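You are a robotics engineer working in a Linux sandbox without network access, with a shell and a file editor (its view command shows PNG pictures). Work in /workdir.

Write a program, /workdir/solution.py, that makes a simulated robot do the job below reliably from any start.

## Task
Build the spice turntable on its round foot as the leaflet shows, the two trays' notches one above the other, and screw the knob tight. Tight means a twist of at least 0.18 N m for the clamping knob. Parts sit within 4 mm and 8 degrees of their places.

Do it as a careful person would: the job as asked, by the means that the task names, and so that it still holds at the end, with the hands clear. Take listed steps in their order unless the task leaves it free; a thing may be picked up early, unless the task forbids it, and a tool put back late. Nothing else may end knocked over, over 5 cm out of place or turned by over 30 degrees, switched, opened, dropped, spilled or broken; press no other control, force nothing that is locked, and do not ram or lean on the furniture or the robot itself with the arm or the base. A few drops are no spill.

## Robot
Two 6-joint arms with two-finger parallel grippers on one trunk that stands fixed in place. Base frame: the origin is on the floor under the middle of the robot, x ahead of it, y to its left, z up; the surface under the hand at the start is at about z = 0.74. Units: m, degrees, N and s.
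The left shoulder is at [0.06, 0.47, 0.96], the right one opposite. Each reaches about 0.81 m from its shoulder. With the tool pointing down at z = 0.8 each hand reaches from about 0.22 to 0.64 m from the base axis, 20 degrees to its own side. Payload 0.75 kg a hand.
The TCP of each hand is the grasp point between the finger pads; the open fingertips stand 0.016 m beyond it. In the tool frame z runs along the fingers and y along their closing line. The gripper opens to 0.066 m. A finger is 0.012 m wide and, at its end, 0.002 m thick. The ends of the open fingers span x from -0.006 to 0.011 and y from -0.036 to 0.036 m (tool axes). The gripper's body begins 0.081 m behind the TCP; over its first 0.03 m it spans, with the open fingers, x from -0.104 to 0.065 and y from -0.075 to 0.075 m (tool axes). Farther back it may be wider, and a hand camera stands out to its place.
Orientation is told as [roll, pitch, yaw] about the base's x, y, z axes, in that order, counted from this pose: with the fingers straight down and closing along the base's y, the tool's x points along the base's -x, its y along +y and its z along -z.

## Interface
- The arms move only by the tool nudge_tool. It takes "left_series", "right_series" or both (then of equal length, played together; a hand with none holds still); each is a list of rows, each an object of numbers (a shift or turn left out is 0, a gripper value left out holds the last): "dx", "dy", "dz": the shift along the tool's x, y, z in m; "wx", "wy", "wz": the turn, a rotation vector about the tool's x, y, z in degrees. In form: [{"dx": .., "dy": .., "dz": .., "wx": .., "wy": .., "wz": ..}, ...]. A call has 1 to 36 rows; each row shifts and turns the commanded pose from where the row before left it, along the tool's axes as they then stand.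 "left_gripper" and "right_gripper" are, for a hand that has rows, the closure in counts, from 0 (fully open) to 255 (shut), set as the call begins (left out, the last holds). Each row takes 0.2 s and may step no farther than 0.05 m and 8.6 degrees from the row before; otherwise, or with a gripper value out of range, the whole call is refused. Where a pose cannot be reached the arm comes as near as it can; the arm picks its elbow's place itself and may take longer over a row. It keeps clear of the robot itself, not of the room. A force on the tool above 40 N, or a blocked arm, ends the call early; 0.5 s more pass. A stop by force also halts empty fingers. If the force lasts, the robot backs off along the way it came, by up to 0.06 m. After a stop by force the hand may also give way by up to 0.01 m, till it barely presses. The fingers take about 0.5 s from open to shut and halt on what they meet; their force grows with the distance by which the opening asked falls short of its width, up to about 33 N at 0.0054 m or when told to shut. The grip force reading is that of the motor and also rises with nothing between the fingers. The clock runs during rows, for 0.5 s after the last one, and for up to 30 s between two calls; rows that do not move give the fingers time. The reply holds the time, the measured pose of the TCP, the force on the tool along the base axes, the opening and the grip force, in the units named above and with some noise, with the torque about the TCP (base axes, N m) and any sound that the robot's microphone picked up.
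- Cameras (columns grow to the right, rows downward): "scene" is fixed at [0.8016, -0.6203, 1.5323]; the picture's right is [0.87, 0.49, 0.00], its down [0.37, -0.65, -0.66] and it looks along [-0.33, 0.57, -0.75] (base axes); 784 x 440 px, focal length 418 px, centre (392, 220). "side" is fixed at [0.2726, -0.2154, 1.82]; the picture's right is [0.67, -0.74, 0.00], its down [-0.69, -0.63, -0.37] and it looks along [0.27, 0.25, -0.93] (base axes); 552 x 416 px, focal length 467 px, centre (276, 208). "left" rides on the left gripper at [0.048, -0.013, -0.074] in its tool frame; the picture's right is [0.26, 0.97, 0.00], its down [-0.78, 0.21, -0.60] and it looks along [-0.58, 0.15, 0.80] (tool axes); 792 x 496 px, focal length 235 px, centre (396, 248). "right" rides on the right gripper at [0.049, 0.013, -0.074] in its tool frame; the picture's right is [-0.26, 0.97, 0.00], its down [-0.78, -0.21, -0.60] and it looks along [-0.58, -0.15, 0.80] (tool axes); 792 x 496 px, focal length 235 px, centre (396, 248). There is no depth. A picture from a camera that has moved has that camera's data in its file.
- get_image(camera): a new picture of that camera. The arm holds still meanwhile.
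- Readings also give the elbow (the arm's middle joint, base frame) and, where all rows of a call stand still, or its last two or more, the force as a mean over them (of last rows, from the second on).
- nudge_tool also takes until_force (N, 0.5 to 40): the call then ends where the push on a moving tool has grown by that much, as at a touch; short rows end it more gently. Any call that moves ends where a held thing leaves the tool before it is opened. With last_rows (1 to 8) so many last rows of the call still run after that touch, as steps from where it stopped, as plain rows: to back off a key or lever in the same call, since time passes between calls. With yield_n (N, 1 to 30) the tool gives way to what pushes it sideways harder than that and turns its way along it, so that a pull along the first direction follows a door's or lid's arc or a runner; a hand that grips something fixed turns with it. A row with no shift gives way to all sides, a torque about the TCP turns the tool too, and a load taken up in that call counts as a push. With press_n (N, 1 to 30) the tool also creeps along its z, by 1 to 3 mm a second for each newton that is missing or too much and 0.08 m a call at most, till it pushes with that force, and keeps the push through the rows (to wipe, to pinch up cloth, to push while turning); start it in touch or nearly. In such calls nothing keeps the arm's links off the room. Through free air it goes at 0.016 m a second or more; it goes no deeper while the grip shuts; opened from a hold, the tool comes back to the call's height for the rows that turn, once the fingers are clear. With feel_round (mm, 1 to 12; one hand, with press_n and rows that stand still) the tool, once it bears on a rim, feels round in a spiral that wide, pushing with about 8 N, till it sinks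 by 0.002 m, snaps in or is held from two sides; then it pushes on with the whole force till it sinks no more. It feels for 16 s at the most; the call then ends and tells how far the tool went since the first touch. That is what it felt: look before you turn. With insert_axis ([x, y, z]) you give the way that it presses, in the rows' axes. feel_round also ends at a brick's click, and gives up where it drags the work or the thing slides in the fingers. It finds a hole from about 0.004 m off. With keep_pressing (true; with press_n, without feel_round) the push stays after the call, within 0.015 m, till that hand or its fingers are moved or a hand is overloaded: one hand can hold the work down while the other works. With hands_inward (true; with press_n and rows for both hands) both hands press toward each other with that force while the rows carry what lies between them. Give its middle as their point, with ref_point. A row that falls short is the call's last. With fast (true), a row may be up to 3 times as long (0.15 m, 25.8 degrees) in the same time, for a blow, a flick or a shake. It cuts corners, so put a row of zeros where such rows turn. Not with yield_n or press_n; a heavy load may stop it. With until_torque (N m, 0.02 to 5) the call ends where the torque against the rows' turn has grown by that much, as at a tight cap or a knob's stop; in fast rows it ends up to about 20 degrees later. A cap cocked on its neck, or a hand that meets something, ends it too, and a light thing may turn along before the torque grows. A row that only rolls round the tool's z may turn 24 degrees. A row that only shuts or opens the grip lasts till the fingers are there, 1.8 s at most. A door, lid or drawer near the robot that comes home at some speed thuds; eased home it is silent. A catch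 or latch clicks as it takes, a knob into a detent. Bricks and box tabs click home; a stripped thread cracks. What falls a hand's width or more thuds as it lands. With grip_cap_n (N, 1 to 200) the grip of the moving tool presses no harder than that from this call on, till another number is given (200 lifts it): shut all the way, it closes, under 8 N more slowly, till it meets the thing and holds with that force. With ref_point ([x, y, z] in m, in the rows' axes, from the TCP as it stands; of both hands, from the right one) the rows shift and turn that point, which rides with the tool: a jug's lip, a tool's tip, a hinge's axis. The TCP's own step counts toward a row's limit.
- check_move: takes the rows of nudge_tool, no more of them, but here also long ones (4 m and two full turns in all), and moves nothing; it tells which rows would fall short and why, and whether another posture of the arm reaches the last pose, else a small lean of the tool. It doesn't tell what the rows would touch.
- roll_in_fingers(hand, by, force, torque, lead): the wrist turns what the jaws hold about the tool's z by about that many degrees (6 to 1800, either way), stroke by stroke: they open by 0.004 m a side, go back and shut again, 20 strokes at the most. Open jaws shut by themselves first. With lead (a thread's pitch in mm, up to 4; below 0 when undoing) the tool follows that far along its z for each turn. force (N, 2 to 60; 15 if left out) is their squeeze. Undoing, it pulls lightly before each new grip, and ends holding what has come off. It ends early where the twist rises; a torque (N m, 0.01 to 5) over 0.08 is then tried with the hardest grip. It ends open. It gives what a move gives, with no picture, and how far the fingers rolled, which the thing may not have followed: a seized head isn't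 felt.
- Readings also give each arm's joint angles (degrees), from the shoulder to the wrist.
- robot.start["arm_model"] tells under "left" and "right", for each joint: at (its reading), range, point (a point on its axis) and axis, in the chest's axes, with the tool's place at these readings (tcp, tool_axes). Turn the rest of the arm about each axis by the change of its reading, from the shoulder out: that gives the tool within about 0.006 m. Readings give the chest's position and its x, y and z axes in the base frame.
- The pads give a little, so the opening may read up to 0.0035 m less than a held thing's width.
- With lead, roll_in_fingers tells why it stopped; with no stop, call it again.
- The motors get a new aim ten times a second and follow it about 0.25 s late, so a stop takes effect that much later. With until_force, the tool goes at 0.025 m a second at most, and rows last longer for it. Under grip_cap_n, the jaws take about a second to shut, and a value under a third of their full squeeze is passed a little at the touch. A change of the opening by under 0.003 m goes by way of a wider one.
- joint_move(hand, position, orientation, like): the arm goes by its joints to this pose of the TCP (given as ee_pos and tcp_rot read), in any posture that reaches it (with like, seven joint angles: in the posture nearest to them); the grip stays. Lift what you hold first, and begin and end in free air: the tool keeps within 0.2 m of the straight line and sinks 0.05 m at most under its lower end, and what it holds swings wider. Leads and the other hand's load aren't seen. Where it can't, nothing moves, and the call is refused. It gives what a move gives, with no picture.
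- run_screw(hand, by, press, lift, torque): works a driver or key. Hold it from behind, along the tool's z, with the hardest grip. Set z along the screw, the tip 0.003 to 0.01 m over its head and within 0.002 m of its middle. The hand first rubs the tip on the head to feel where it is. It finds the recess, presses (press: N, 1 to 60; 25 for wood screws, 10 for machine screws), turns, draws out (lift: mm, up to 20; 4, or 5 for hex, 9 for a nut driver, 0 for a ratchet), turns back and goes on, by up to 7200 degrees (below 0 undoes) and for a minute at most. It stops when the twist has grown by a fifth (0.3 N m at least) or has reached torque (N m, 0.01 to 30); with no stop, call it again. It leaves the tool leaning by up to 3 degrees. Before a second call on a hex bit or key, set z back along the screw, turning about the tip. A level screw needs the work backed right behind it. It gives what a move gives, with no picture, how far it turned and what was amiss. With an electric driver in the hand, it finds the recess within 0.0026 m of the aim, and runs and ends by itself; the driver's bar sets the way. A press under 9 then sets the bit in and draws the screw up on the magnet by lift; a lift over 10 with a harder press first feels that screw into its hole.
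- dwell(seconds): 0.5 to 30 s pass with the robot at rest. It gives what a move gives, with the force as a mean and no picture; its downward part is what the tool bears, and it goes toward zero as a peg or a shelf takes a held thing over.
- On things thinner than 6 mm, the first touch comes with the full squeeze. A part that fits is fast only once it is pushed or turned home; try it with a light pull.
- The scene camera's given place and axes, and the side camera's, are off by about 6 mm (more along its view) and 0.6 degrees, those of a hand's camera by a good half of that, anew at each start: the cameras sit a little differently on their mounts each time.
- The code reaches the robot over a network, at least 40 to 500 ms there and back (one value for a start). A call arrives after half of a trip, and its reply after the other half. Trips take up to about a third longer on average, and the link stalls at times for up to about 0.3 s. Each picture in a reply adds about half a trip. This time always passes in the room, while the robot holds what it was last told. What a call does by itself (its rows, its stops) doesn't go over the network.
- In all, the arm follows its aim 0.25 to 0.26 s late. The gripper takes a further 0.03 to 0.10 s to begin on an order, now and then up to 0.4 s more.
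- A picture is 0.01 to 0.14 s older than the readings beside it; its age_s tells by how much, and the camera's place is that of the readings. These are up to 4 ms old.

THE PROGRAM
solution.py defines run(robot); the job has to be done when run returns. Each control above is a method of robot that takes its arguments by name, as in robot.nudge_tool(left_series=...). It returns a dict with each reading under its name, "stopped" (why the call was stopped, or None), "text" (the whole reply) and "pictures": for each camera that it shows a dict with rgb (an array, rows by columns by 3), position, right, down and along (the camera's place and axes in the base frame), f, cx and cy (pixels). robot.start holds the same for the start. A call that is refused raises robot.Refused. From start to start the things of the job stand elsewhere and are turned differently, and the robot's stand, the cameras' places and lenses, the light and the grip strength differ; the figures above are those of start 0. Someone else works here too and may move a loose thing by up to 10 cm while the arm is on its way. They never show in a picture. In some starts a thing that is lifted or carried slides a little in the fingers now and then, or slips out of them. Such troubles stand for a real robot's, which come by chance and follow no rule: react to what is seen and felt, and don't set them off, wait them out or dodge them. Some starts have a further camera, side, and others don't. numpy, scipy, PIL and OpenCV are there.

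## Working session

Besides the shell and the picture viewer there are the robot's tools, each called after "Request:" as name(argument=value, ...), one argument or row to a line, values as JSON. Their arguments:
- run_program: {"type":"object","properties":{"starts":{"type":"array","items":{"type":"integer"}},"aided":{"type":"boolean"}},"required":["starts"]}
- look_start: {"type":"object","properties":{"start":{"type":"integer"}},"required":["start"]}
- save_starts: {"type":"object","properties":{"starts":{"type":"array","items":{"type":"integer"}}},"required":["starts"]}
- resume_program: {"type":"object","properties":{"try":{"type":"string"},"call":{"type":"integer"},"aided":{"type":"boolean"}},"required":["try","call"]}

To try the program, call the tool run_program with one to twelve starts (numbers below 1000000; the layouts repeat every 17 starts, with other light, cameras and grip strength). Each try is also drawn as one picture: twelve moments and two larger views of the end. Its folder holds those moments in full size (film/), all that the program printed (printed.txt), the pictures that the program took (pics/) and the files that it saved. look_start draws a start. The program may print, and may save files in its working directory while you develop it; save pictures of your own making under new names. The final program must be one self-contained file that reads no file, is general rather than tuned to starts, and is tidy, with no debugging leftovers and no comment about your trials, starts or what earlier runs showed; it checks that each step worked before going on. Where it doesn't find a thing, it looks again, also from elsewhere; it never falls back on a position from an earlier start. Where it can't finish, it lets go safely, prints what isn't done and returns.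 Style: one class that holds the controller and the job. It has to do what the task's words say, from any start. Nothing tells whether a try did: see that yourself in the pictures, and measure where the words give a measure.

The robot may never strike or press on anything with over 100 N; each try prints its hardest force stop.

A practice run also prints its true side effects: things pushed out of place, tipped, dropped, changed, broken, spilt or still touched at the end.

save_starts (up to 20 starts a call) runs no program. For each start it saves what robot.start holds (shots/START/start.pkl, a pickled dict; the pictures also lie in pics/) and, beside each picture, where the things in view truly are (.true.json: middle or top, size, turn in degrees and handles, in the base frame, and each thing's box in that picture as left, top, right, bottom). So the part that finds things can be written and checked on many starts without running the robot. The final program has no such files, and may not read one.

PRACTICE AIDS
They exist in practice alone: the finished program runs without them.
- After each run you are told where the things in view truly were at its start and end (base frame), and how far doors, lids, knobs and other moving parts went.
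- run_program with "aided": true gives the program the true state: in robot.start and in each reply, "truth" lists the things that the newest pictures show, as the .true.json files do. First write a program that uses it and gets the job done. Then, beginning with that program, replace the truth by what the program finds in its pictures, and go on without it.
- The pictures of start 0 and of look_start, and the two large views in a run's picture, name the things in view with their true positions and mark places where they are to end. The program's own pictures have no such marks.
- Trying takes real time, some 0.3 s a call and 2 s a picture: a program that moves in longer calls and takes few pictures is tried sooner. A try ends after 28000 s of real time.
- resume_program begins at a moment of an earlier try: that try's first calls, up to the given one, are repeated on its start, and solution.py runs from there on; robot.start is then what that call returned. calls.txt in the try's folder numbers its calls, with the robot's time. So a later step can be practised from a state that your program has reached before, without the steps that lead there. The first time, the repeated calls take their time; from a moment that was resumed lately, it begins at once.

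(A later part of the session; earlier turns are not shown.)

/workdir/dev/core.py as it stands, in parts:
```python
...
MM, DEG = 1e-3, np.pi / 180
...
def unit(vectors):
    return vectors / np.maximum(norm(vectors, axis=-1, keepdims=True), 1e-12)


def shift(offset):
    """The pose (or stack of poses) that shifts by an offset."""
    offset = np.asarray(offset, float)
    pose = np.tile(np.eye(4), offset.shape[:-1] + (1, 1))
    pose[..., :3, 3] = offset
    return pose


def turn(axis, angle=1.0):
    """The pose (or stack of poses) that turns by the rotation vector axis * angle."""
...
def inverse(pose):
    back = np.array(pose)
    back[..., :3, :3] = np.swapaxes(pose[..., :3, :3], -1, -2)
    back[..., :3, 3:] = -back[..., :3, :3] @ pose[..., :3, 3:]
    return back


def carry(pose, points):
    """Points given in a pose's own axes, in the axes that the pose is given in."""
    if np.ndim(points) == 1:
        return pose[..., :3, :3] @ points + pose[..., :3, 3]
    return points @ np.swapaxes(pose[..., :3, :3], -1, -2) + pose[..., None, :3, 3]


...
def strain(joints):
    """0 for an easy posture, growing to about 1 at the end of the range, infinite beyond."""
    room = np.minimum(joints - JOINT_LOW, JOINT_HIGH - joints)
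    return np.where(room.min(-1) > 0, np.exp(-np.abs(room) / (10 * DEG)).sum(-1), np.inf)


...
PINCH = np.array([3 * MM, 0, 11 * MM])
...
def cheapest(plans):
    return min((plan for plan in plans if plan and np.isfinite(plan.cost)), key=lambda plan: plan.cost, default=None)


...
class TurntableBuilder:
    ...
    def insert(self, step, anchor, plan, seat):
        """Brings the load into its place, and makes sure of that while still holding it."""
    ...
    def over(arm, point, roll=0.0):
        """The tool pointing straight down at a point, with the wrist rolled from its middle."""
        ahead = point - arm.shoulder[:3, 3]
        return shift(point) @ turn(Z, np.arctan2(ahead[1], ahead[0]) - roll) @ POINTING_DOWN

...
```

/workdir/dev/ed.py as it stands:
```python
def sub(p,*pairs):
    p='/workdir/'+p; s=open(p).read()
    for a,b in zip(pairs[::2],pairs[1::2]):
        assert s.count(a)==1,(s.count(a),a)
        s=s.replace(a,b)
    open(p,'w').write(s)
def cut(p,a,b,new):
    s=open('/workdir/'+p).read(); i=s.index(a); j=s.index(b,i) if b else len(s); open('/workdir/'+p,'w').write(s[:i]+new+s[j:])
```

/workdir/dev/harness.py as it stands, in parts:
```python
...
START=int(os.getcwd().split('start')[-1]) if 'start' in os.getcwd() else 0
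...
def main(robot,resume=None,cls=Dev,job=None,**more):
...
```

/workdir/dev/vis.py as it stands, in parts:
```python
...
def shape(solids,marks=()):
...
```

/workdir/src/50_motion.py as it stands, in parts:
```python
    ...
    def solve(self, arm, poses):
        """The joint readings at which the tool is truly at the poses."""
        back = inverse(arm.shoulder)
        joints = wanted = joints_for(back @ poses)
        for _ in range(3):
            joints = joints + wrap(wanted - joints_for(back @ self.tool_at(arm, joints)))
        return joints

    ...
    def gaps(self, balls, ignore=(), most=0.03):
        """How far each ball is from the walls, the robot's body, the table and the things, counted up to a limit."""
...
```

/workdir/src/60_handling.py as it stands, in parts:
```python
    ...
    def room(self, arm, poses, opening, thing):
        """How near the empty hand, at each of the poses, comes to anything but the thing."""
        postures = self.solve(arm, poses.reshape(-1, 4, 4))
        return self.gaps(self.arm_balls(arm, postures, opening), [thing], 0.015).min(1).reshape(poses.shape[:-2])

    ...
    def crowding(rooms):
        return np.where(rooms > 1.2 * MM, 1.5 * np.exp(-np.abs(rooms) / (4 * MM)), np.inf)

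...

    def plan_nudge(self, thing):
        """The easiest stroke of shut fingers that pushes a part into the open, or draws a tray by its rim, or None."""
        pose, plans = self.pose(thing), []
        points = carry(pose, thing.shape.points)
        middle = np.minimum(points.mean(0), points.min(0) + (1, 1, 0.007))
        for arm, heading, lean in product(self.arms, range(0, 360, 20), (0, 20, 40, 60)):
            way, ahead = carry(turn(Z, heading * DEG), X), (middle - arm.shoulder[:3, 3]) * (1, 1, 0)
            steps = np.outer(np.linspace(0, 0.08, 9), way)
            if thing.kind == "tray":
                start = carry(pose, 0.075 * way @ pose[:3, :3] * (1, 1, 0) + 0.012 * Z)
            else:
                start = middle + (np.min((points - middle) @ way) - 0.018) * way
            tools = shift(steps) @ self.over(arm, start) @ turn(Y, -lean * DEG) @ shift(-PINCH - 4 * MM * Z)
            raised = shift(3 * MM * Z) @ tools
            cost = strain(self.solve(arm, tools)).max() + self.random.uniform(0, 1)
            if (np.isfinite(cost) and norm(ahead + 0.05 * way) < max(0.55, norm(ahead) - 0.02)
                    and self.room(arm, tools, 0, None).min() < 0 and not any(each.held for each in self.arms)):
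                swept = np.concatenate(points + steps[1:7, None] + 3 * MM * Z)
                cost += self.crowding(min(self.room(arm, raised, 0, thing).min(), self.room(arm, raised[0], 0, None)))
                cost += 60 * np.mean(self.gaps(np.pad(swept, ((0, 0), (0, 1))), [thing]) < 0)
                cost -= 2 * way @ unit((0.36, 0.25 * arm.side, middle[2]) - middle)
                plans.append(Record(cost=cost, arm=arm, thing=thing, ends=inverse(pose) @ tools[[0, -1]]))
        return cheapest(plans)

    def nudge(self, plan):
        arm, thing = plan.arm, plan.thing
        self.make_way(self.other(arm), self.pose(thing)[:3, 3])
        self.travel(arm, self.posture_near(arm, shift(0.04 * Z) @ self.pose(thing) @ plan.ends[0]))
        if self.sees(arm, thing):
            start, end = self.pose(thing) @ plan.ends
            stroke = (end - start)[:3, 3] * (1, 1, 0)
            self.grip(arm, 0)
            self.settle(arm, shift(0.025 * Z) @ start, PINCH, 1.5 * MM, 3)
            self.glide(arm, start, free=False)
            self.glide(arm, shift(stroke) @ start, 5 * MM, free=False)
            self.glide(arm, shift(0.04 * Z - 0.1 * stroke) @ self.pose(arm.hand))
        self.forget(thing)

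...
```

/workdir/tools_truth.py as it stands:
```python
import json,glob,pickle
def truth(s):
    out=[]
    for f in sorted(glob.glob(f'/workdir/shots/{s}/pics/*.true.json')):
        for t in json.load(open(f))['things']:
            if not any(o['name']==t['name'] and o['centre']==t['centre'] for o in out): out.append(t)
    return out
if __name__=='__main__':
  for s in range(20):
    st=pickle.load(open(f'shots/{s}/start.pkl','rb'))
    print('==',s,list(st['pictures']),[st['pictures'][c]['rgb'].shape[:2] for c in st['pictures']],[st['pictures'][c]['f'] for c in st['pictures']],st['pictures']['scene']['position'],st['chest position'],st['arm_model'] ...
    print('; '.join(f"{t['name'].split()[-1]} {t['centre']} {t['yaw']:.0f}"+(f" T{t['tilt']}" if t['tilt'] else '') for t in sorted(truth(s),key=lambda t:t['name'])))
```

```bash
cd /workdir && export OMP_NUM_THREADS=1; python3 - <<'E'
import sys; sys.path.insert(0,'dev')
from ed import *
cut('src/60_handling.py','    def plan_nudge','    def nudge(','''    def plan_nudge(self, thing):
        """The easiest stroke of shut fingers that gets a part into the open, or None.

        They push it from behind or draw it by its top; a tray is drawn by its rim.
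        """
        pose, plans, tray = self.pose(thing), [], thing.kind == "tray"
        points = carry(pose, thing.shape.points)
        middle = np.minimum(points.mean(0), points.min(0) + (1, 1, 0.007))
        top = np.r_[middle[:2], points[:, 2].max() - 3 * MM]
        arms = [] if any(arm.held for arm in self.arms) else self.arms
        for arm, heading, lean, on_top in product(arms, range(0, 360, 20), range(-40, 61, 20), range(2 - tray)):
            way, ahead = carry(turn(Z, heading * DEG), X), (middle - arm.shoulder[:3, 3]) * (1, 1, 0)
            steps, gain = np.outer(np.linspace(0, 0.08, 9), way), way @ unit((0.36, 0.25 * arm.side, middle[2]) - middle)
            if tray:
                start = carry(pose, 0.075 * way @ pose[:3, :3] * (1, 1, 0) + 0.012 * Z)
            else:
                start = top if on_top else middle + (np.min((points - middle) @ way) - 0.018) * way
            if norm(ahead + 0.05 * way) > max(0.55, norm(ahead) - 0.02) or on_top and gain < 0:
                continue
            tools = shift(steps) @ self.over(arm, start) @ turn(Y, -lean * DEG) @ shift(-PINCH - 4 * MM * Z)
            cost = strain(self.solve(arm, tools)).max() + self.random.uniform(0, 1) + 1.5 * on_top - 2 * gain
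            if np.isfinite(cost) and self.room(arm, tools, 0, None).min() < 0:
                raised = shift((3 + 5 * on_top) * MM * Z) @ tools
                swept = np.concatenate(points + steps[2:7, None] + 3 * MM * Z)
                cost += self.crowding(min(self.room(arm, raised, 0, thing).min(), on_top or self.room(arm, raised[0], 0, None)))
                cost += 60 * np.mean(self.gaps(np.pad(swept, ((0, 0), (0, 1))), [thing]) < 0)
                plans.append(Record(cost=cost, arm=arm, thing=thing, ends=inverse(pose) @ tools[[0, -1]]))
        return cheapest(plans)

''')
E
./build.sh; (ONLY="6/3 8/12 8/19" timeout 560 python3 dev/fall.py 1 22 6 8 > /tmp/f1.txt 2>&1 & ONLY="10/10 10/11 10/15" XR=.19,.26 timeout 560 python3 dev/fall.py 2 16 10 > /tmp/f2.txt 2>&1; wait); cat /tmp/f1.txt /tmp/f2.txt | sed 's/TROUBLE there is no way to take the [a-z ]*/NOWAY /; s/  */ /g'
```

```text
6/3 FAIL fourth divider 90 42 [0.68 0.02 0.74] -> [0.68 0.02 0.74] NOWAY 1s
8/12 FAIL knob 0 134 [ 0.2 -0.05 0.75] -> [ 0.2 -0.05 0.75] NOWAY 50s
8/19 ok second divider 90 69 [ 0.21 -0.33 0.74] -> [0.25 0. 0.85] NUDGE:HAND:divR-1.0/-19 divL-1.0/30 4s
1 of 3
10/10 ok second divider 90 270 [0.23 0.44 0.74] -> [0.32 0. 0.85] NUDGE:NUDGE:NUDGE:HAND:divL-1.0/0 divR-1.0/30 6s
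10/11 ok bearing 90 200 [0.21 0.19 0.76] -> [0.31 0.06 0.79] NUDGE:ASIDE:beaL5.1/45 beaL1.6/-10 3s
10/15 FAIL collar 90 223 [ 0.2 -0.25 0.76] -> [ 0.2 -0.25 0.76] NOWAY 16s
2 of 3
```

```bash
cd /workdir && export OMP_NUM_THREADS=1; cat > dev/mockall.sh <<'E'
cd /workdir; export OMP_NUM_THREADS=1; (python3 dev/mock.py 0 1 2 3 4 5 6 7 > /tmp/m1.txt 2>&1 &  python3 dev/mock.py 8 9 10 11 12 13 14 15 16 > /tmp/m2.txt 2>&1; wait)
cat /tmp/m1.txt /tmp/m2.txt | grep -oE "^== [0-9]+|noway|TROUBLE.*|NUDGE|HAND|Error.*|[a-z]{3}[LR]([4-9]|[1-9][0-9])\.[0-9]/-?[0-9]+|calls [0-9]+" | tr '\n' ' ' | sed 's/==/\n/g'
E
bash dev/mockall.sh
```

```text
 0 fooL8.9/50 noway calls 480 
 1 calls 463 
 2 fooR5.2/45 polL5.4/70 NUDGE TROUBLE search ['install', 'prepare', 'located', 'search'] calls 284 
 3 fooL7.1/55 calls 433 
 4 calls 430 
 5 calls 424 
 6 calls 383 
 7 fooL7.2/45 calls 427 
 8 calls 405 
 9 fooL4.2/35 noway calls 454 
 10 fooL5.4/25 calls 426 
 11 calls 468 
 12 fooL6.0/40 knoR4.4/50 calls 430 
 13 fooL7.1/45 calls 475 
 14 polL5.6/75 calls 401 
 15 beaL4.0/40 calls 462 
 16 calls 418 
```

```bash
cd /workdir && cp -r src /tmp/src_040 && cat > solution.py <<'E'
import sys;sys.path.insert(0,'/workdir/dev')
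from harness import *
def run(robot): main(robot,most_troubles=20,chance={} if START==61 else {'*':.22,'tray':.15,'divider':.18})
E
```

```text
(no output)
```

Request:
run_program(
  starts=[61,70,71,76,78,82,83,84],
  aided=true,
)

```text
start 61: the program ran to its end; ended at 983 s after 703 calls; force stops 0; side effects: none; picture: runs/040_start61/film.png
truly, at the start (base frame, m): turntable foot middle [0.556, 0.049, 0.763], turned 119.0 degrees; ball bearing middle [0.575, 0.259, 0.76], turned -164.0 degrees; turntable pole middle [0.406, -0.046, 0.855], turned 155.0 degrees; tray support middle [0.329, 0.313, 0.753], turned 177.0 degrees; tray divider middle [0.43, 0.405, 0.771], turned 0.0 degrees; tray divider middle [0.43, 0.46, 0.771], turned 0.0 degrees; turntable tray middle [0.629, 0.452, 0.765], turned -106.0 degrees; spacer tube middle [0.692, 0.231, 0.782], turned 95.0 degrees; tray support middle [0.328, -0.041, 0.753], turned 35.0 degrees; tray divider middle [0.43, -0.285, 0.771], turned 0.0 degrees; tray divider middle [0.43, -0.34, 0.771], turned 0.0 degrees; turntable tray middle [0.595, -0.26, 0.765], turned -180.0 degrees; top collar middle [0.422, -0.241, 0.76], turned 54.0 degrees; clamping knob middle [0.329, -0.273, 0.752], turned 35.0 degrees; parts board middle [0.545, 0.345, 0.754], turned -90.0 degrees
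truly, at the end (base frame, m): turntable foot middle [0.299, 0.026, 0.763], turned 120.0 degrees; ball bearing middle [0.299, 0.026, 0.788], turned 126.0 degrees; turntable pole middle [0.299, 0.026, 0.877], turned 116.0 degrees; tray support middle [0.299, 0.026, 0.815], turned -152.0 degrees; tray divider middle [0.352, 0.056, 0.961], turned -150.0 degrees; tray divider middle [0.271, 0.077, 0.961], turned -60.0 degrees; turntable tray middle [0.299, 0.027, 0.841], turned -62.0 degrees; spacer tube middle [0.299, 0.026, 0.882], turned -152.0 degrees; tray support middle [0.299, 0.026, 0.925], turned 118.0 degrees; tray divider middle [0.352, 0.055, 0.851], turned -152.0 degrees; tray divider middle [0.271, 0.081, 0.851], turned -62.0 degrees; turntable tray middle [0.299, 0.026, 0.951], turned -60.0 degrees; top collar middle [0.3, 0.027, 0.97], turned -154.0 degrees; clamping knob middle [0.299, 0.027, 0.99], turned -124.0 degrees; parts board middle [0.544, 0.348, 0.754], turned -91.0 degrees; parts board middle [0.544, -0.225, 0.764], turned -90.0 degrees

start 70: the program ran to its end; ended at 1844 s after 932 calls; force stops 0; side effects: none; picture: runs/040_start70/film.png
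truly, at the start (base frame, m): turntable foot middle [0.607, -0.018, 0.763], turned 167.0 degrees; ball bearing middle [0.554, 0.124, 0.754], turned -115.0 degrees; turntable pole middle [0.759, 0.095, 0.855], turned 110.0 degrees; tray support middle [0.44, 0.315, 0.753], turned -106.0 degrees; tray divider middle [0.53, 0.355, 0.771], turned 0.0 degrees; tray divider middle [0.53, 0.41, 0.771], turned 0.0 degrees; turntable tray middle [0.767, 0.399, 0.765], turned -101.0 degrees; spacer tube middle [0.433, 0.24, 0.77], turned 102.0 degrees; tray support middle [0.429, -0.361, 0.753], turned -171.0 degrees; tray divider middle [0.53, -0.335, 0.771], turned 0.0 degrees; tray divider middle [0.53, -0.39, 0.771], turned 0.0 degrees; turntable tray middle [0.695, -0.31, 0.765], turned 180.0 degrees; top collar middle [0.42, -0.054, 0.748], turned -91.0 degrees; clamping knob middle [0.551, -0.463, 0.752], turned 161.0 degrees; parts board middle [0.645, 0.295, 0.754], turned -90.0 degrees; parts board middle [0.645, -0.275, 0.764], turned -90.0 degrees
truly, at the end (base frame, m): turntable foot middle [0.306, -0.024, 0.763], turned -174.0 degrees; ball bearing middle [0.306, -0.024, 0.788], turned 35.0 degrees; turntable pole middle [0.305, -0.024, 0.877], turned -5.0 degrees; tray support middle [0.305, -0.024, 0.815], turned 175.0 degrees; tray divider middle [0.246, -0.023, 0.961], turned -1.0 degrees; tray divider middle [0.304, -0.084, 0.961], turned -91.0 degrees; turntable tray middle [0.305, -0.024, 0.951], turned 89.0 degrees; spacer tube middle [0.306, -0.025, 0.882], turned 86.0 degrees; tray support middle [0.306, -0.024, 0.925], turned 177.0 degrees; tray divider middle [0.246, -0.02, 0.851], turned -5.0 degrees; tray divider middle [0.301, -0.085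, 0.851], turned 85.0 degrees; turntable tray middle [0.306, -0.025, 0.841], turned 85.0 degrees; top collar middle [0.305, -0.024, 0.97], turned 178.0 degrees; clamping knob middle [0.305, -0.024, 0.99], turned 72.0 degrees; parts board middle [0.645, 0.296, 0.754], turned -90.0 degrees; parts board middle [0.645, -0.275, 0.764], turned -90.0 degrees

start 71: the program ran to its end; ended at 1135 s after 582 calls; force stops 0; side effects: none; picture: runs/040_start71/film.png
truly, at the start (base frame, m): turntable foot middle [0.655, 0.047, 0.763], turned 34.0 degrees; ball bearing middle [0.387, -0.002, 0.748], turned -59.0 degrees; turntable pole middle [0.603, -0.089, 0.867], turned 157.0 degrees; tray support middle [0.61, 0.206, 0.765], turned 8.0 degrees; tray divider middle [0.462, 0.418, 0.771], turned -2.0 degrees; tray divider middle [0.464, 0.473, 0.771], turned -2.0 degrees; turntable tray middle [0.625, 0.387, 0.765], turned -92.0 degrees; spacer tube middle [0.454, 0.175, 0.77], turned 89.0 degrees; tray support middle [0.475, -0.41, 0.753], turned 39.0 degrees; tray divider middle [0.468, -0.286, 0.771], turned 0.0 degrees; tray divider middle [0.468, -0.341, 0.771], turned 0.0 degrees; turntable tray middle [0.668, -0.311, 0.765], turned 160.0 degrees; top collar middle [0.424, 0.076, 0.748], turned -135.0 degrees; clamping knob middle [0.377, -0.316, 0.752], turned 99.0 degrees; parts board middle [0.582, -0.226, 0.764], turned -90.0 degrees
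truly, at the end (base frame, m): turntable foot middle [0.298, -0.03, 0.763], turned -3.0 degrees; turntable pole middle [0.298, -0.029, 0.877], turned -154.0 degrees; tray support middle [0.364, 0.001, 0.867], turned -51.0 degrees; tray divider middle [0.462, 0.418, 0.771], turned -2.0 degrees; tray divider middle [0.464, 0.473, 0.771], turned -2.0 degrees; turntable tray middle [0.298, -0.029, 0.841], turned 116.0 degrees; spacer tube middle [0.298, -0.029, 0.882], turned 116.0 degrees; tray divider middle [0.245, -0.055, 0.851], turned 26.0 degrees; tray divider middle [0.324, -0.083, 0.851], turned 116.0 degrees; turntable tray middle [0.668, -0.311, 0.765], turned 160.0 degrees; top collar middle [0.303, 0.386, 0.748], turned -180.0 degrees; clamping knob middle [0.377, -0.316, 0.752], turned 99.0 degrees; parts board middle [0.574, 0.354, 0.754], turned -92.0 degrees; parts board middle [0.582, -0.226, 0.764], turned -90.0 degrees

start 76: the program ran to its end; ended at 1165 s after 775 calls; force stops 0; side effects: none; picture: runs/040_start76/film.png
truly, at the start (base frame, m): turntable foot middle [0.398, 0.026, 0.763], turned 14.0 degrees; ball bearing middle [0.431, 0.18, 0.76], turned -3.0 degrees; turntable pole middle [0.622, 0.055, 0.855], turned 35.0 degrees; tray support middle [0.375, 0.282, 0.753], turned 79.0 degrees; tray divider middle [0.48, 0.355, 0.771], turned 0.0 degrees; tray divider middle [0.48, 0.41, 0.771], turned 0.0 degrees; turntable tray middle [0.645, 0.33, 0.765], turned -90.0 degrees; spacer tube middle [0.502, 0.206, 0.782], turned -177.0 degrees; tray support middle [0.536, -0.132, 0.765], turned 117.0 degrees; tray divider middle [0.48, -0.335, 0.771], turned 0.0 degrees; tray divider middle [0.48, -0.39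, 0.771], turned 0.0 degrees; turntable tray middle [0.694, -0.339, 0.765], turned -179.0 degrees; top collar middle [0.65, -0.134, 0.76], turned 25.0 degrees; clamping knob middle [0.387, -0.154, 0.752], turned 118.0 degrees; parts board middle [0.595, 0.295, 0.754], turned -90.0 degrees; parts board middle [0.595, -0.275, 0.764], turned -90.0 degrees
truly, at the end (base frame, m): turntable foot middle [0.293, -0.042, 0.763], turned 16.0 degrees; ball bearing middle [0.292, -0.042, 0.788], turned -105.0 degrees; turntable pole middle [0.292, -0.042, 0.877], turned 77.0 degrees; tray support middle [0.292, -0.042, 0.925], turned 170.0 degrees; tray divider middle [0.233, -0.029, 0.851], turned -13.0 degrees; tray divider middle [0.279, -0.102, 0.851], turned 77.0 degrees; turntable tray middle [0.292, -0.042, 0.951], turned 81.0 degrees; spacer tube middle [0.292, -0.043, 0.882], turned -12.0 degrees; tray support middle [0.292, -0.042, 0.815], turned -103.0 degrees; tray divider middle [0.235, -0.033, 0.961], turned -9.0 degrees; tray divider middle [0.283, -0.1, 0.961], turned -99.0 degrees; turntable tray middle [0.292, -0.042, 0.841], turned 77.0 degrees; top collar middle [0.292, -0.042, 0.97], turned -101.0 degrees; clamping knob middle [0.292, -0.042, 0.99], turned -55.0 degrees; parts board middle [0.595, 0.295, 0.754], turned -90.0 degrees; parts board middle [0.595, -0.275, 0.764], turned -90.0 degrees

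start 78: the program ran to its end; ended at 966 s after 729 calls; force stops 0; side effects: none; picture: runs/040_start78/film.png
truly, at the start (base frame, m): turntable foot middle [0.556, 0.049, 0.763], turned 119.0 degrees; ball bearing middle [0.575, 0.259, 0.76], turned -164.0 degrees; turntable pole middle [0.406, -0.046, 0.855], turned 155.0 degrees; tray support middle [0.329, 0.313, 0.753], turned 177.0 degrees; tray divider middle [0.43, 0.405, 0.771], turned 0.0 degrees; tray divider middle [0.43, 0.46, 0.771], turned 0.0 degrees; turntable tray middle [0.629, 0.452, 0.765], turned -106.0 degrees; spacer tube middle [0.692, 0.231, 0.782], turned 95.0 degrees; tray support middle [0.328, -0.041, 0.753], turned 35.0 degrees; tray divider middle [0.43, -0.285, 0.771], turned 0.0 degrees; tray divider middle [0.43, -0.34, 0.771], turned 0.0 degrees; turntable tray middle [0.595, -0.26, 0.765], turned -180.0 degrees; top collar middle [0.422, -0.241, 0.76], turned 54.0 degrees; clamping knob middle [0.329, -0.273, 0.752], turned 35.0 degrees; parts board middle [0.545, 0.345, 0.754], turned -90.0 degrees; parts board middle [0.545, -0.225, 0.764], turned -90.0 degrees
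truly, at the end (base frame, m): turntable foot middle [0.296, 0.06, 0.763], turned 122.0 degrees; ball bearing middle [0.296, 0.06, 0.788], turned 124.0 degrees; turntable pole middle [0.296, 0.06, 0.877], turned 116.0 degrees; tray support middle [0.296, 0.06, 0.815], turned -152.0 degrees; tray divider middle [0.347, 0.09, 0.961], turned 30.0 degrees; tray divider middle [0.266, 0.113, 0.961], turned 120.0 degrees; turntable tray middle [0.296, 0.06, 0.841], turned -63.0 degrees; spacer tube middle [0.296, 0.06, 0.882], turned -152.0 degrees; tray support middle [0.296, 0.061, 0.925], turned -152.0 degrees; tray divider middle [0.348, 0.086, 0.851], turned -153.0 degrees; tray divider middle [0.269, 0.115, 0.851], turned -63.0 degrees; turntable tray middle [0.296, 0.06, 0.951], turned -60.0 degrees; top collar middle [0.296, 0.061, 0.97], turned -152.0 degrees; clamping knob middle [0.296, 0.061, 0.99], turned -116.0 degrees; parts board middle [0.545, 0.345, 0.754], turned -90.0 degrees; parts board middle [0.545, -0.225, 0.764], turned -90.0 degrees

start 82: the program ran to its end; ended at 1449 s after 829 calls; force stops 0; side effects: none; picture: runs/040_start82/film.png
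truly, at the start (base frame, m): turntable foot middle [0.482, 0.081, 0.763], turned 5.0 degrees; ball bearing middle [0.475, 0.363, 0.76], turned 61.0 degrees; turntable pole middle [0.71, 0.012, 0.855], turned -163.0 degrees; tray support middle [0.575, 0.232, 0.765], turned 124.0 degrees; tray divider middle [0.467, 0.411, 0.771], turned 3.0 degrees; tray divider middle [0.465, 0.466, 0.771], turned 3.0 degrees; turntable tray middle [0.633, 0.394, 0.765], turned -87.0 degrees; spacer tube middle [0.672, 0.235, 0.782], turned 111.0 degrees; tray support middle [0.458, -0.059, 0.759], turned -130.0 degrees; tray divider middle [0.48, -0.285, 0.771], turned 0.0 degrees; tray divider middle [0.48, -0.34, 0.771], turned 0.0 degrees; turntable tray middle [0.645, -0.26, 0.765], turned -180.0 degrees; top collar middle [0.396, -0.306, 0.748], turned -155.0 degrees; clamping knob middle [0.634, -0.06, 0.754], turned -120.0 degrees; parts board middle [0.585, 0.356, 0.754], turned -87.0 degrees
truly, at the end (base frame, m): turntable foot middle [0.305, 0.021, 0.763], turned 2.0 degrees; ball bearing middle [0.305, 0.021, 0.788], turned 38.0 degrees; turntable pole middle [0.305, 0.021, 0.877], turned -66.0 degrees; tray support middle [0.305, 0.021, 0.925], turned 116.0 degrees; tray divider middle [0.356, 0.046, 0.851], turned -153.0 degrees; tray divider middle [0.358, 0.049, 0.961], turned -153.0 degrees; turntable tray middle [0.305, 0.021, 0.841], turned -63.0 degrees; spacer tube middle [0.305, 0.021, 0.882], turned 24.0 degrees; tray support middle [0.305, 0.021, 0.815], turned -156.0 degrees; tray divider middle [0.279, 0.073, 0.851], turned -63.0 degrees; tray divider middle [0.277, 0.075, 0.961], turned -63.0 degrees; turntable tray middle [0.305, 0.021, 0.951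], turned -63.0 degrees; top collar middle [0.305, 0.021, 0.97], turned -66.0 degrees; clamping knob middle [0.305, 0.021, 0.99], turned -106.0 degrees; parts board middle [0.585, 0.357, 0.754], turned -88.0 degrees; parts board middle [0.594, -0.231, 0.764], turned -90.0 degrees

start 83: the program ran to its end; ended at 978 s after 695 calls; force stops 0; side effects: none; picture: runs/040_start83/film.png
truly, at the start (base frame, m): turntable foot middle [0.529, 0.074, 0.763], turned -93.0 degrees; ball bearing middle [0.65, 0.065, 0.748], turned 87.0 degrees; turntable pole middle [0.555, -0.044, 0.855], turned 84.0 degrees; tray support middle [0.335, 0.295, 0.753], turned -25.0 degrees; tray divider middle [0.43, 0.405, 0.771], turned 0.0 degrees; tray divider middle [0.43, 0.46, 0.771], turned 0.0 degrees; turntable tray middle [0.619, 0.489, 0.765], turned -162.0 degrees; spacer tube middle [0.474, 0.241, 0.782], turned -19.0 degrees; tray support middle [0.413, -0.395, 0.758], turned -73.0 degrees; tray divider middle [0.43, -0.285, 0.771], turned 0.0 degrees; tray divider middle [0.43, -0.34, 0.771], turned 0.0 degrees; turntable tray middle [0.595, -0.26, 0.765], turned 180.0 degrees; top collar middle [0.492, -0.403, 0.748], turned 127.0 degrees; clamping knob middle [0.37, -0.027, 0.752], turned 38.0 degrees; parts board middle [0.545, -0.225, 0.764], turned -90.0 degrees; parts board middle [0.545, 0.345, 0.754], turned -90.0 degrees
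truly, at the end (base frame, m): turntable foot middle [0.292, -0.039, 0.763], turned -85.0 degrees; ball bearing middle [0.291, -0.039, 0.788], turned 74.0 degrees; turntable pole middle [0.291, -0.039, 0.877], turned 158.0 degrees; tray support middle [0.291, -0.039, 0.925], turned -109.0 degrees; tray divider middle [0.237, -0.021, 0.961], turned -18.0 degrees; tray divider middle [0.274, -0.094, 0.961], turned 72.0 degrees; turntable tray middle [0.291, -0.039, 0.841], turned 72.0 degrees; spacer tube middle [0.291, -0.039, 0.882], turned 71.0 degrees; tray divider middle [0.236, -0.021, 0.851], turned -18.0 degrees; tray divider middle [0.272, -0.095, 0.851], turned 72.0 degrees; turntable tray middle [0.291, -0.039, 0.951], turned 72.0 degrees; top collar middle [0.291, -0.039, 0.97], turned 69.0 degrees; clamping knob middle [0.291, -0.039, 0.99], turned -161.0 degrees; parts board middle [0.545, 0.345, 0.754], turned -90.0 degrees; parts board middle [0.545, -0.226, 0.764], turned -90.0 degrees

start 84: the program ran to its end; ended at 1293 s after 701 calls; force stops 0; side effects: none; picture: runs/040_start84/film.png
truly, at the start (base frame, m): turntable foot middle [0.489, 0.044, 0.763], turned -102.0 degrees; ball bearing middle [0.539, 0.181, 0.755], turned 132.0 degrees; turntable pole middle [0.508, -0.52, 0.751], turned -16.0 degrees; tray support middle [0.322, 0.327, 0.753], turned -114.0 degrees; tray divider middle [0.43, 0.405, 0.771], turned 0.0 degrees; tray divider middle [0.43, 0.46, 0.771], turned 0.0 degrees; turntable tray middle [0.595, 0.38, 0.765], turned -90.0 degrees; spacer tube middle [0.672, 0.096, 0.77], turned 81.0 degrees; tray support middle [0.412, -0.089, 0.765], turned 96.0 degrees; tray divider middle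 [0.43, -0.285, 0.771], turned 0.0 degrees; tray divider middle [0.43, -0.34, 0.771], turned 0.0 degrees; turntable tray middle [0.673, -0.276, 0.765], turned -180.0 degrees; top collar middle [0.346, -0.206, 0.748], turned -171.0 degrees; clamping knob middle [0.354, 0.147, 0.752], turned -12.0 degrees; parts board middle [0.545, -0.225, 0.764], turned -90.0 degrees; parts board middle [0.545, 0.345, 0.754], turned -90.0 degrees
truly, at the end (base frame, m): turntable foot middle [0.305, 0.03, 0.763], turned -101.0 degrees; ball bearing middle [0.305, 0.03, 0.788], turned 61.0 degrees; turntable pole middle [0.305, 0.03, 0.877], turned 32.0 degrees; tray support middle [0.305, 0.03, 0.815], turned -147.0 degrees; tray divider middle [0.353, 0.064, 0.96], turned 35.0 degrees; tray divider middle [0.272, 0.077, 0.96], turned 125.0 degrees; turntable tray middle [0.305, 0.03, 0.841], turned -57.0 degrees; spacer tube middle [0.305, 0.03, 0.882], turned -147.0 degrees; tray support middle [0.305, 0.03, 0.925], turned -147.0 degrees; tray divider middle [0.272, 0.08, 0.851], turned -57.0 degrees; tray divider middle [0.356, 0.063, 0.851], turned -147.0 degrees; turntable tray middle [0.305, 0.031, 0.951], turned -55.0 degrees; top collar middle [0.304, 0.031, 0.97], turned 122.0 degrees; clamping knob middle [0.305, 0.031, 0.99], turned 130.0 degrees; parts board middle [0.545, 0.347, 0.754], turned -90.0 degrees; parts board middle [0.545, -0.225, 0.764], turned -90.0 degrees
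```

```bash
cd /workdir; W=170 ./g 040 '###|!!|Not done|TEST|=== real|Error|nudge |hand over' | head -120
```

```text
--- 040_start61
[53 116s] ### TROUBLE the foot is not where it was ['bring_foot', 'take_hold', 'close_on', 'close_on']
[426 612s] ### TROUBLE the left arm does not reach ['install', 'insert', 'slot_in', 'bring_over', 'bring_over', 'line_up', 'line_up', 'settle', 'glide', 'check_reach']
=== real 1425 cpu 150
--- 040_start70
[82 291s] ### TROUBLE the collar is not where it was ['bring_foot', 'put_aside', 'put_aside', 'pick', 'take_hold', 'close_on', 'close_on']
[153 416s] ### TROUBLE the left arm does not reach ['install', 'pick', 'take_hold', 'close_on', 'close_on', 'settle', 'glide', 'check_reach']
[379 799s] ## TEST DROP tube [0.43 0.22 0.78]
[382 803s] ### TROUBLE the tube has slipped out ['install', 'insert', 'thread', 'bring_over', 'bring_over', 'travel', 'drive', 'drive', 'play', 'play']
 !! 401 nudge_tool stopped in row 11 (left hand): the held thing left the tool; the commanded pose is now the measured one []
[401 838s] ### TROUBLE the left arm was stopped in row 11 (left hand): the held thing left the tool; the commanded pose is now the measured one ['install', 'insert', 'thr
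[490 1047s] ## TEST DROP support [0.43 -0.22 0.9]
 !! 491 nudge_tool None ['heard: thud']
[493 1051s] ### TROUBLE the support has slipped out ['install', 'insert', 'thread', 'bring_over', 'bring_over', 'travel', 'drive', 'drive', 'play', 'play']
[502 1063s] ## hand over support 3.8
[546 1161s] ## nudge tray left [0.71 0.45 0.78 0.65 0.5 0.78]
[574 1220s] ## TEST DROP tray [0.63 0.25 0.88]
 !! 575 nudge_tool None ['heard: thud']
[577 1224s] ### TROUBLE the tray has slipped out ['install', 'insert', 'thread', 'bring_over', 'bring_over', 'travel', 'drive', 'drive', 'play', 'play']
[663 1371s] ## TEST DROP divider [0.56 0.35 0.82]
[666 1375s] ### TROUBLE the divider has slipped out ['install', 'insert', 'slot_in', 'bring_over', 'bring_over', 'travel', 'drive', 'drive', 'play', 'play']
[675 1388s] ## hand over divider 5.1
[740 1510s] ## TEST DROP collar [0.32 -0.23 0.99]
 !! 741 nudge_tool None ['heard: thud']
[743 1514s] ### TROUBLE the collar has slipped out ['install', 'insert', 'thread', 'bring_over', 'bring_over', 'travel', 'drive', 'drive', 'play', 'play']
=== real 2204 cpu 367
--- 040_start71
[81 232s] ### TROUBLE the collar is not where it was ['bring_foot', 'put_aside', 'put_aside', 'pick', 'take_hold', 'close_on', 'close_on']
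 !! 150 nudge_tool None ["left hand out of reach, approached as far as the arm can: row 4 (row 4: the arm would meet the robot's body; short by 0.004 m and 0.0 degrees)"]
[151 334s] ### TROUBLE the left arm has fallen short ['bring_foot', 'drag', 'guide', 'drive', 'drive', 'play', 'play', 'send', 'send']
[332 583s] ## TEST DROP divider [0.4 -0.2 0.9]
 !! 333 nudge_tool None ['heard: thud']
[335 585s] ### TROUBLE the divider has slipped out ['install', 'insert', 'slot_in', 'bring_over', 'bring_over', 'travel', 'drive', 'drive', 'play', 'play']
[426 695s] ## TEST DROP support [0.37 -0.01 0.99]
 !! 427 nudge_tool None ['heard: thud']
[429 698s] ### TROUBLE the support has slipped out ['install', 'insert', 'thread', 'bring_over', 'bring_over', 'travel', 'drive', 'drive', 'play', 'play']
[550 1069s] ### TROUBLE a support is not found ['install', 'located']
 !! 553 nudge_tool None ["right hand out of reach, approached as far as the arm can: row 6 (row 6: the arm would meet the robot's body; short by 0.005 m and 4.0 degrees)"
[554 1104s] ### TROUBLE the right arm has fallen short ['install', 'located', 'search', 'gather', 'travel', 'drive', 'drive', 'play', 'play', 'send', 'send']
 !! 557 nudge_tool None ["right hand out of reach, approached as far as the arm can: row 3 (row 3: the arm would meet the robot's body; short by 0.005 m and 3.0 degrees)"
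[558 1108s] ### TROUBLE the right arm has fallen short ['install', 'located', 'search', 'gather', 'travel', 'drive', 'drive', 'play', 'play', 'send', 'send']
 !! 561 nudge_tool None ["right hand out of reach, approached as far as the arm can: row 3 (row 3: the arm would meet the robot's body; short by 0.005 m and 4.0 degrees)"
[562 1112s] ### TROUBLE the right arm has fallen short ['install', 'located', 'search', 'gather', 'travel', 'drive', 'drive', 'play', 'play', 'send', 'send']
 !! 565 nudge_tool None ["right hand out of reach, approached as far as the arm can: row 2 (row 2: the arm would meet the robot's body; short by 0.004 m and 3.0 degrees)"
[566 1115s] ### TROUBLE the right arm has fallen short ['install', 'located', 'search', 'gather', 'travel', 'drive', 'drive', 'play', 'play', 'send', 'send']
 !! 569 nudge_tool None ["right hand out of reach, approached as far as the arm can: row 2 (row 2: the arm would meet the robot's body; short by 0.004 m and 3.0 degrees)"
[570 1119s] ### TROUBLE the right arm has fallen short ['install', 'located', 'search', 'gather', 'travel', 'drive', 'drive', 'play', 'play', 'send', 'send']
 !! 573 nudge_tool None ["right hand out of reach, approached as far as the arm can: row 2 (row 2: the arm would meet the robot's body; short by 0.004 m and 3.0 degrees)"
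[574 1122s] ### TROUBLE the right arm has fallen short ['install', 'located', 'search', 'gather', 'travel', 'drive', 'drive', 'play', 'play', 'send', 'send']
 !! 577 nudge_tool None ["right hand out of reach, approached as far as the arm can: row 2 (row 2: the arm would meet the robot's body; short by 0.004 m and 2.0 degrees)"
[578 1126s] ### TROUBLE the right arm has fallen short ['install', 'located', 'search', 'gather', 'travel', 'drive', 'drive', 'play', 'play', 'send', 'send']
Not done: upper support, upper tray, third divider, fourth divider, collar, turning the notch to a hand, knob, tightening the knob, straightening the pole
=== real 1435 cpu 440
--- 040_start76
[190 316s] ## TEST DROP divider [0.45 0.24 0.86]
[193 320s] ### TROUBLE the divider has slipped out ['install', 'insert', 'slot_in', 'bring_over', 'bring_over', 'travel', 'drive', 'drive', 'play', 'play']
[202 330s] ## hand over divider 3.6
[416 620s] ## TEST DROP divider [0.48 -0.22 0.9]
 !! 417 nudge_tool None ['heard: thud']
[419 622s] ### TROUBLE the divider has slipped out ['install', 'insert', 'slot_in', 'bring_over', 'bring_over', 'travel', 'drive', 'drive', 'play', 'play']
[428 633s] ## nudge divider right [0.53 -0.27 0.77 0.45 -0.27 0.77]
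[442 660s] ## hand over divider 4.4
[544 815s] ## TEST DROP collar [0.63 -0.1 0.82]
[547 818s] ### TROUBLE the collar has slipped out ['install', 'insert', 'thread', 'bring_over', 'bring_over', 'travel', 'drive', 'drive', 'play', 'play']
=== real 1575 cpu 179
--- 040_start78
 !! 92 nudge_tool stopped in row 4 (left hand): the held thing left the tool; the commanded pose is now the measured one []
[92 164s] ### TROUBLE the left arm was stopped in row 4 (left hand): the held thing left the tool; the commanded pose is now the measured one ['install', 'pick', 'lift', 
 !! 347 nudge_tool stopped in row 9 (right hand): the held thing left the tool; the commanded pose is now the measured one []
[347 490s] ### TROUBLE the right arm was stopped in row 9 (right hand): the held thing left the tool; the commanded pose is now the measured one ['install', 'insert', 'th
[576 774s] ### TROUBLE the knob has not gone in ['install', 'insert', 'check_depth']
=== real 1386 cpu 142
--- 040_start82
 !! 93 nudge_tool stopped in row 14 (left hand): the held thing left the tool; the commanded pose is now the measured one []
[93 269s] ### TROUBLE the left arm was stopped in row 14 (left hand): the held thing left the tool; the commanded pose is now the measured one ['install', 'insert', 'ease
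[143 347s] ## TEST DROP pole [0.3 0.04 0.83]
[150 353s] ### TROUBLE the pole is not seen in its place ['install']
[336 650s] ## TEST DROP tube [0.48 0.08 0.94]
 !! 337 nudge_tool None ['heard: thud']
[339 653s] ### TROUBLE the tube has slipped out ['install', 'insert', 'thread', 'bring_over', 'bring_over', 'travel', 'drive', 'drive', 'play', 'play']
 !! 361 nudge_tool stopped in row 10 (left hand): the held thing left the tool; the commanded pose is now the measured one []
[361 690s] ### TROUBLE the left arm was stopped in row 10 (left hand): the held thing left the tool; the commanded pose is now the measured one ['install', 'insert', 'thr
[391 750s] ### TROUBLE the tube has not gone in ['install', 'insert', 'thread', 'check_depth']
[418 791s] ### TROUBLE the support is not where it was ['install', 'pick', 'take_hold', 'close_on', 'close_on']
[442 828s] ## TEST DROP support [0.49 0.09 0.94]
 !! 443 nudge_tool None ['heard: thud']
[445 832s] ### TROUBLE the support has slipped out ['install', 'insert', 'thread', 'bring_over', 'bring_over', 'travel', 'drive', 'drive', 'play', 'play']
[493 918s] ## TEST DROP tray [0.41 -0.08 1.03]
 !! 494 nudge_tool None ['heard: thud']
[496 921s] ### TROUBLE the tray has slipped out ['install', 'insert', 'thread', 'bring_over', 'bring_over', 'travel', 'drive', 'drive', 'play', 'play']
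=== real 1848 cpu 258
--- 040_start83
[141 228s] ## TEST DROP pole [0.38 -0.03 0.82]
[146 230s] ### TROUBLE the pole is not seen over the stack ['install', 'insert', 'ease_in', 'bring_over', 'bring_over', 'line_up', 'line_up']
=== real 1388 cpu 155
--- 040_start84
=== real 1930 cpu 369
```

```bash
cd /workdir; ls; wc -l src/*.py; cat build.sh; cat g; cat l; cat m; cat solution.py
```

```text
build.sh
dev
g
l
m
o
pics
runs
shots
solution.py
src
start0
tools_truth.py
v
   167 src/10_geometry.py
   227 src/20_shapes.py
   117 src/30_image.py
   134 src/32_search.py
    89 src/35_tables.py
   233 src/40_filter.py
    98 src/45_look.py
   231 src/47_find.py
   232 src/50_motion.py
   327 src/60_handling.py
   366 src/70_stack.py
   110 src/80_job.py
  2331 total
#!/bin/bash
cd /workdir; cat src/*.py > dev/core.py
#!/bin/bash
# ./g RUN [pattern] : main lines of all tries of a run
for d in /workdir/runs/${1}*; do echo "--- $(basename $d)"; grep -E "${2:-##|!!|Not done|=== real|Error}" $d/out.txt | sed 's/  */ /g; s/\[ /[/g; s/ \]/]/g; s/\. / /g; s/\.\]/]/g' | cut -c1-${W:-200}; done
#!/bin/bash
# ./l RUN from to : log lines of calls from..to
d=$(ls -d /workdir/runs/*${1} | tail -1); awk -v a=$2 -v b=$3 '{n=substr($1,2)+0} /^ +!!/{n=$2} n>=a && n<=b' $d/out.txt | sed 's/  */ /g; s/\[ /[/g; s/ \]/]/g; s/\. / /g; s/\.\]/]/g; s/ [0-9]*s\]/]/' | cut -c1-${W:-170}
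#!/usr/bin/env python3
# ./m run n1 n2 ... : montage of overlays -> v/m.jpg
import sys,glob,cv2,os; sys.path.insert(0,'/workdir/dev'); from mont import mont
d=sorted(glob.glob(f'/workdir/runs/{sys.argv[1]}*'))[-1]; W=int(os.environ.get('W',700))
mont([cv2.resize(cv2.imread(f'{d}/o{int(n):04d}.jpg'),(W,W*5//8),interpolation=cv2.INTER_AREA) for n in sys.argv[2:]],'/workdir/v/m.jpg',min(2,len(sys.argv)-2))
import sys;sys.path.insert(0,'/workdir/dev')
from harness import *
def run(robot): main(robot,most_troubles=20,chance={} if START==61 else {'*':.22,'tray':.15,'divider':.18})
```

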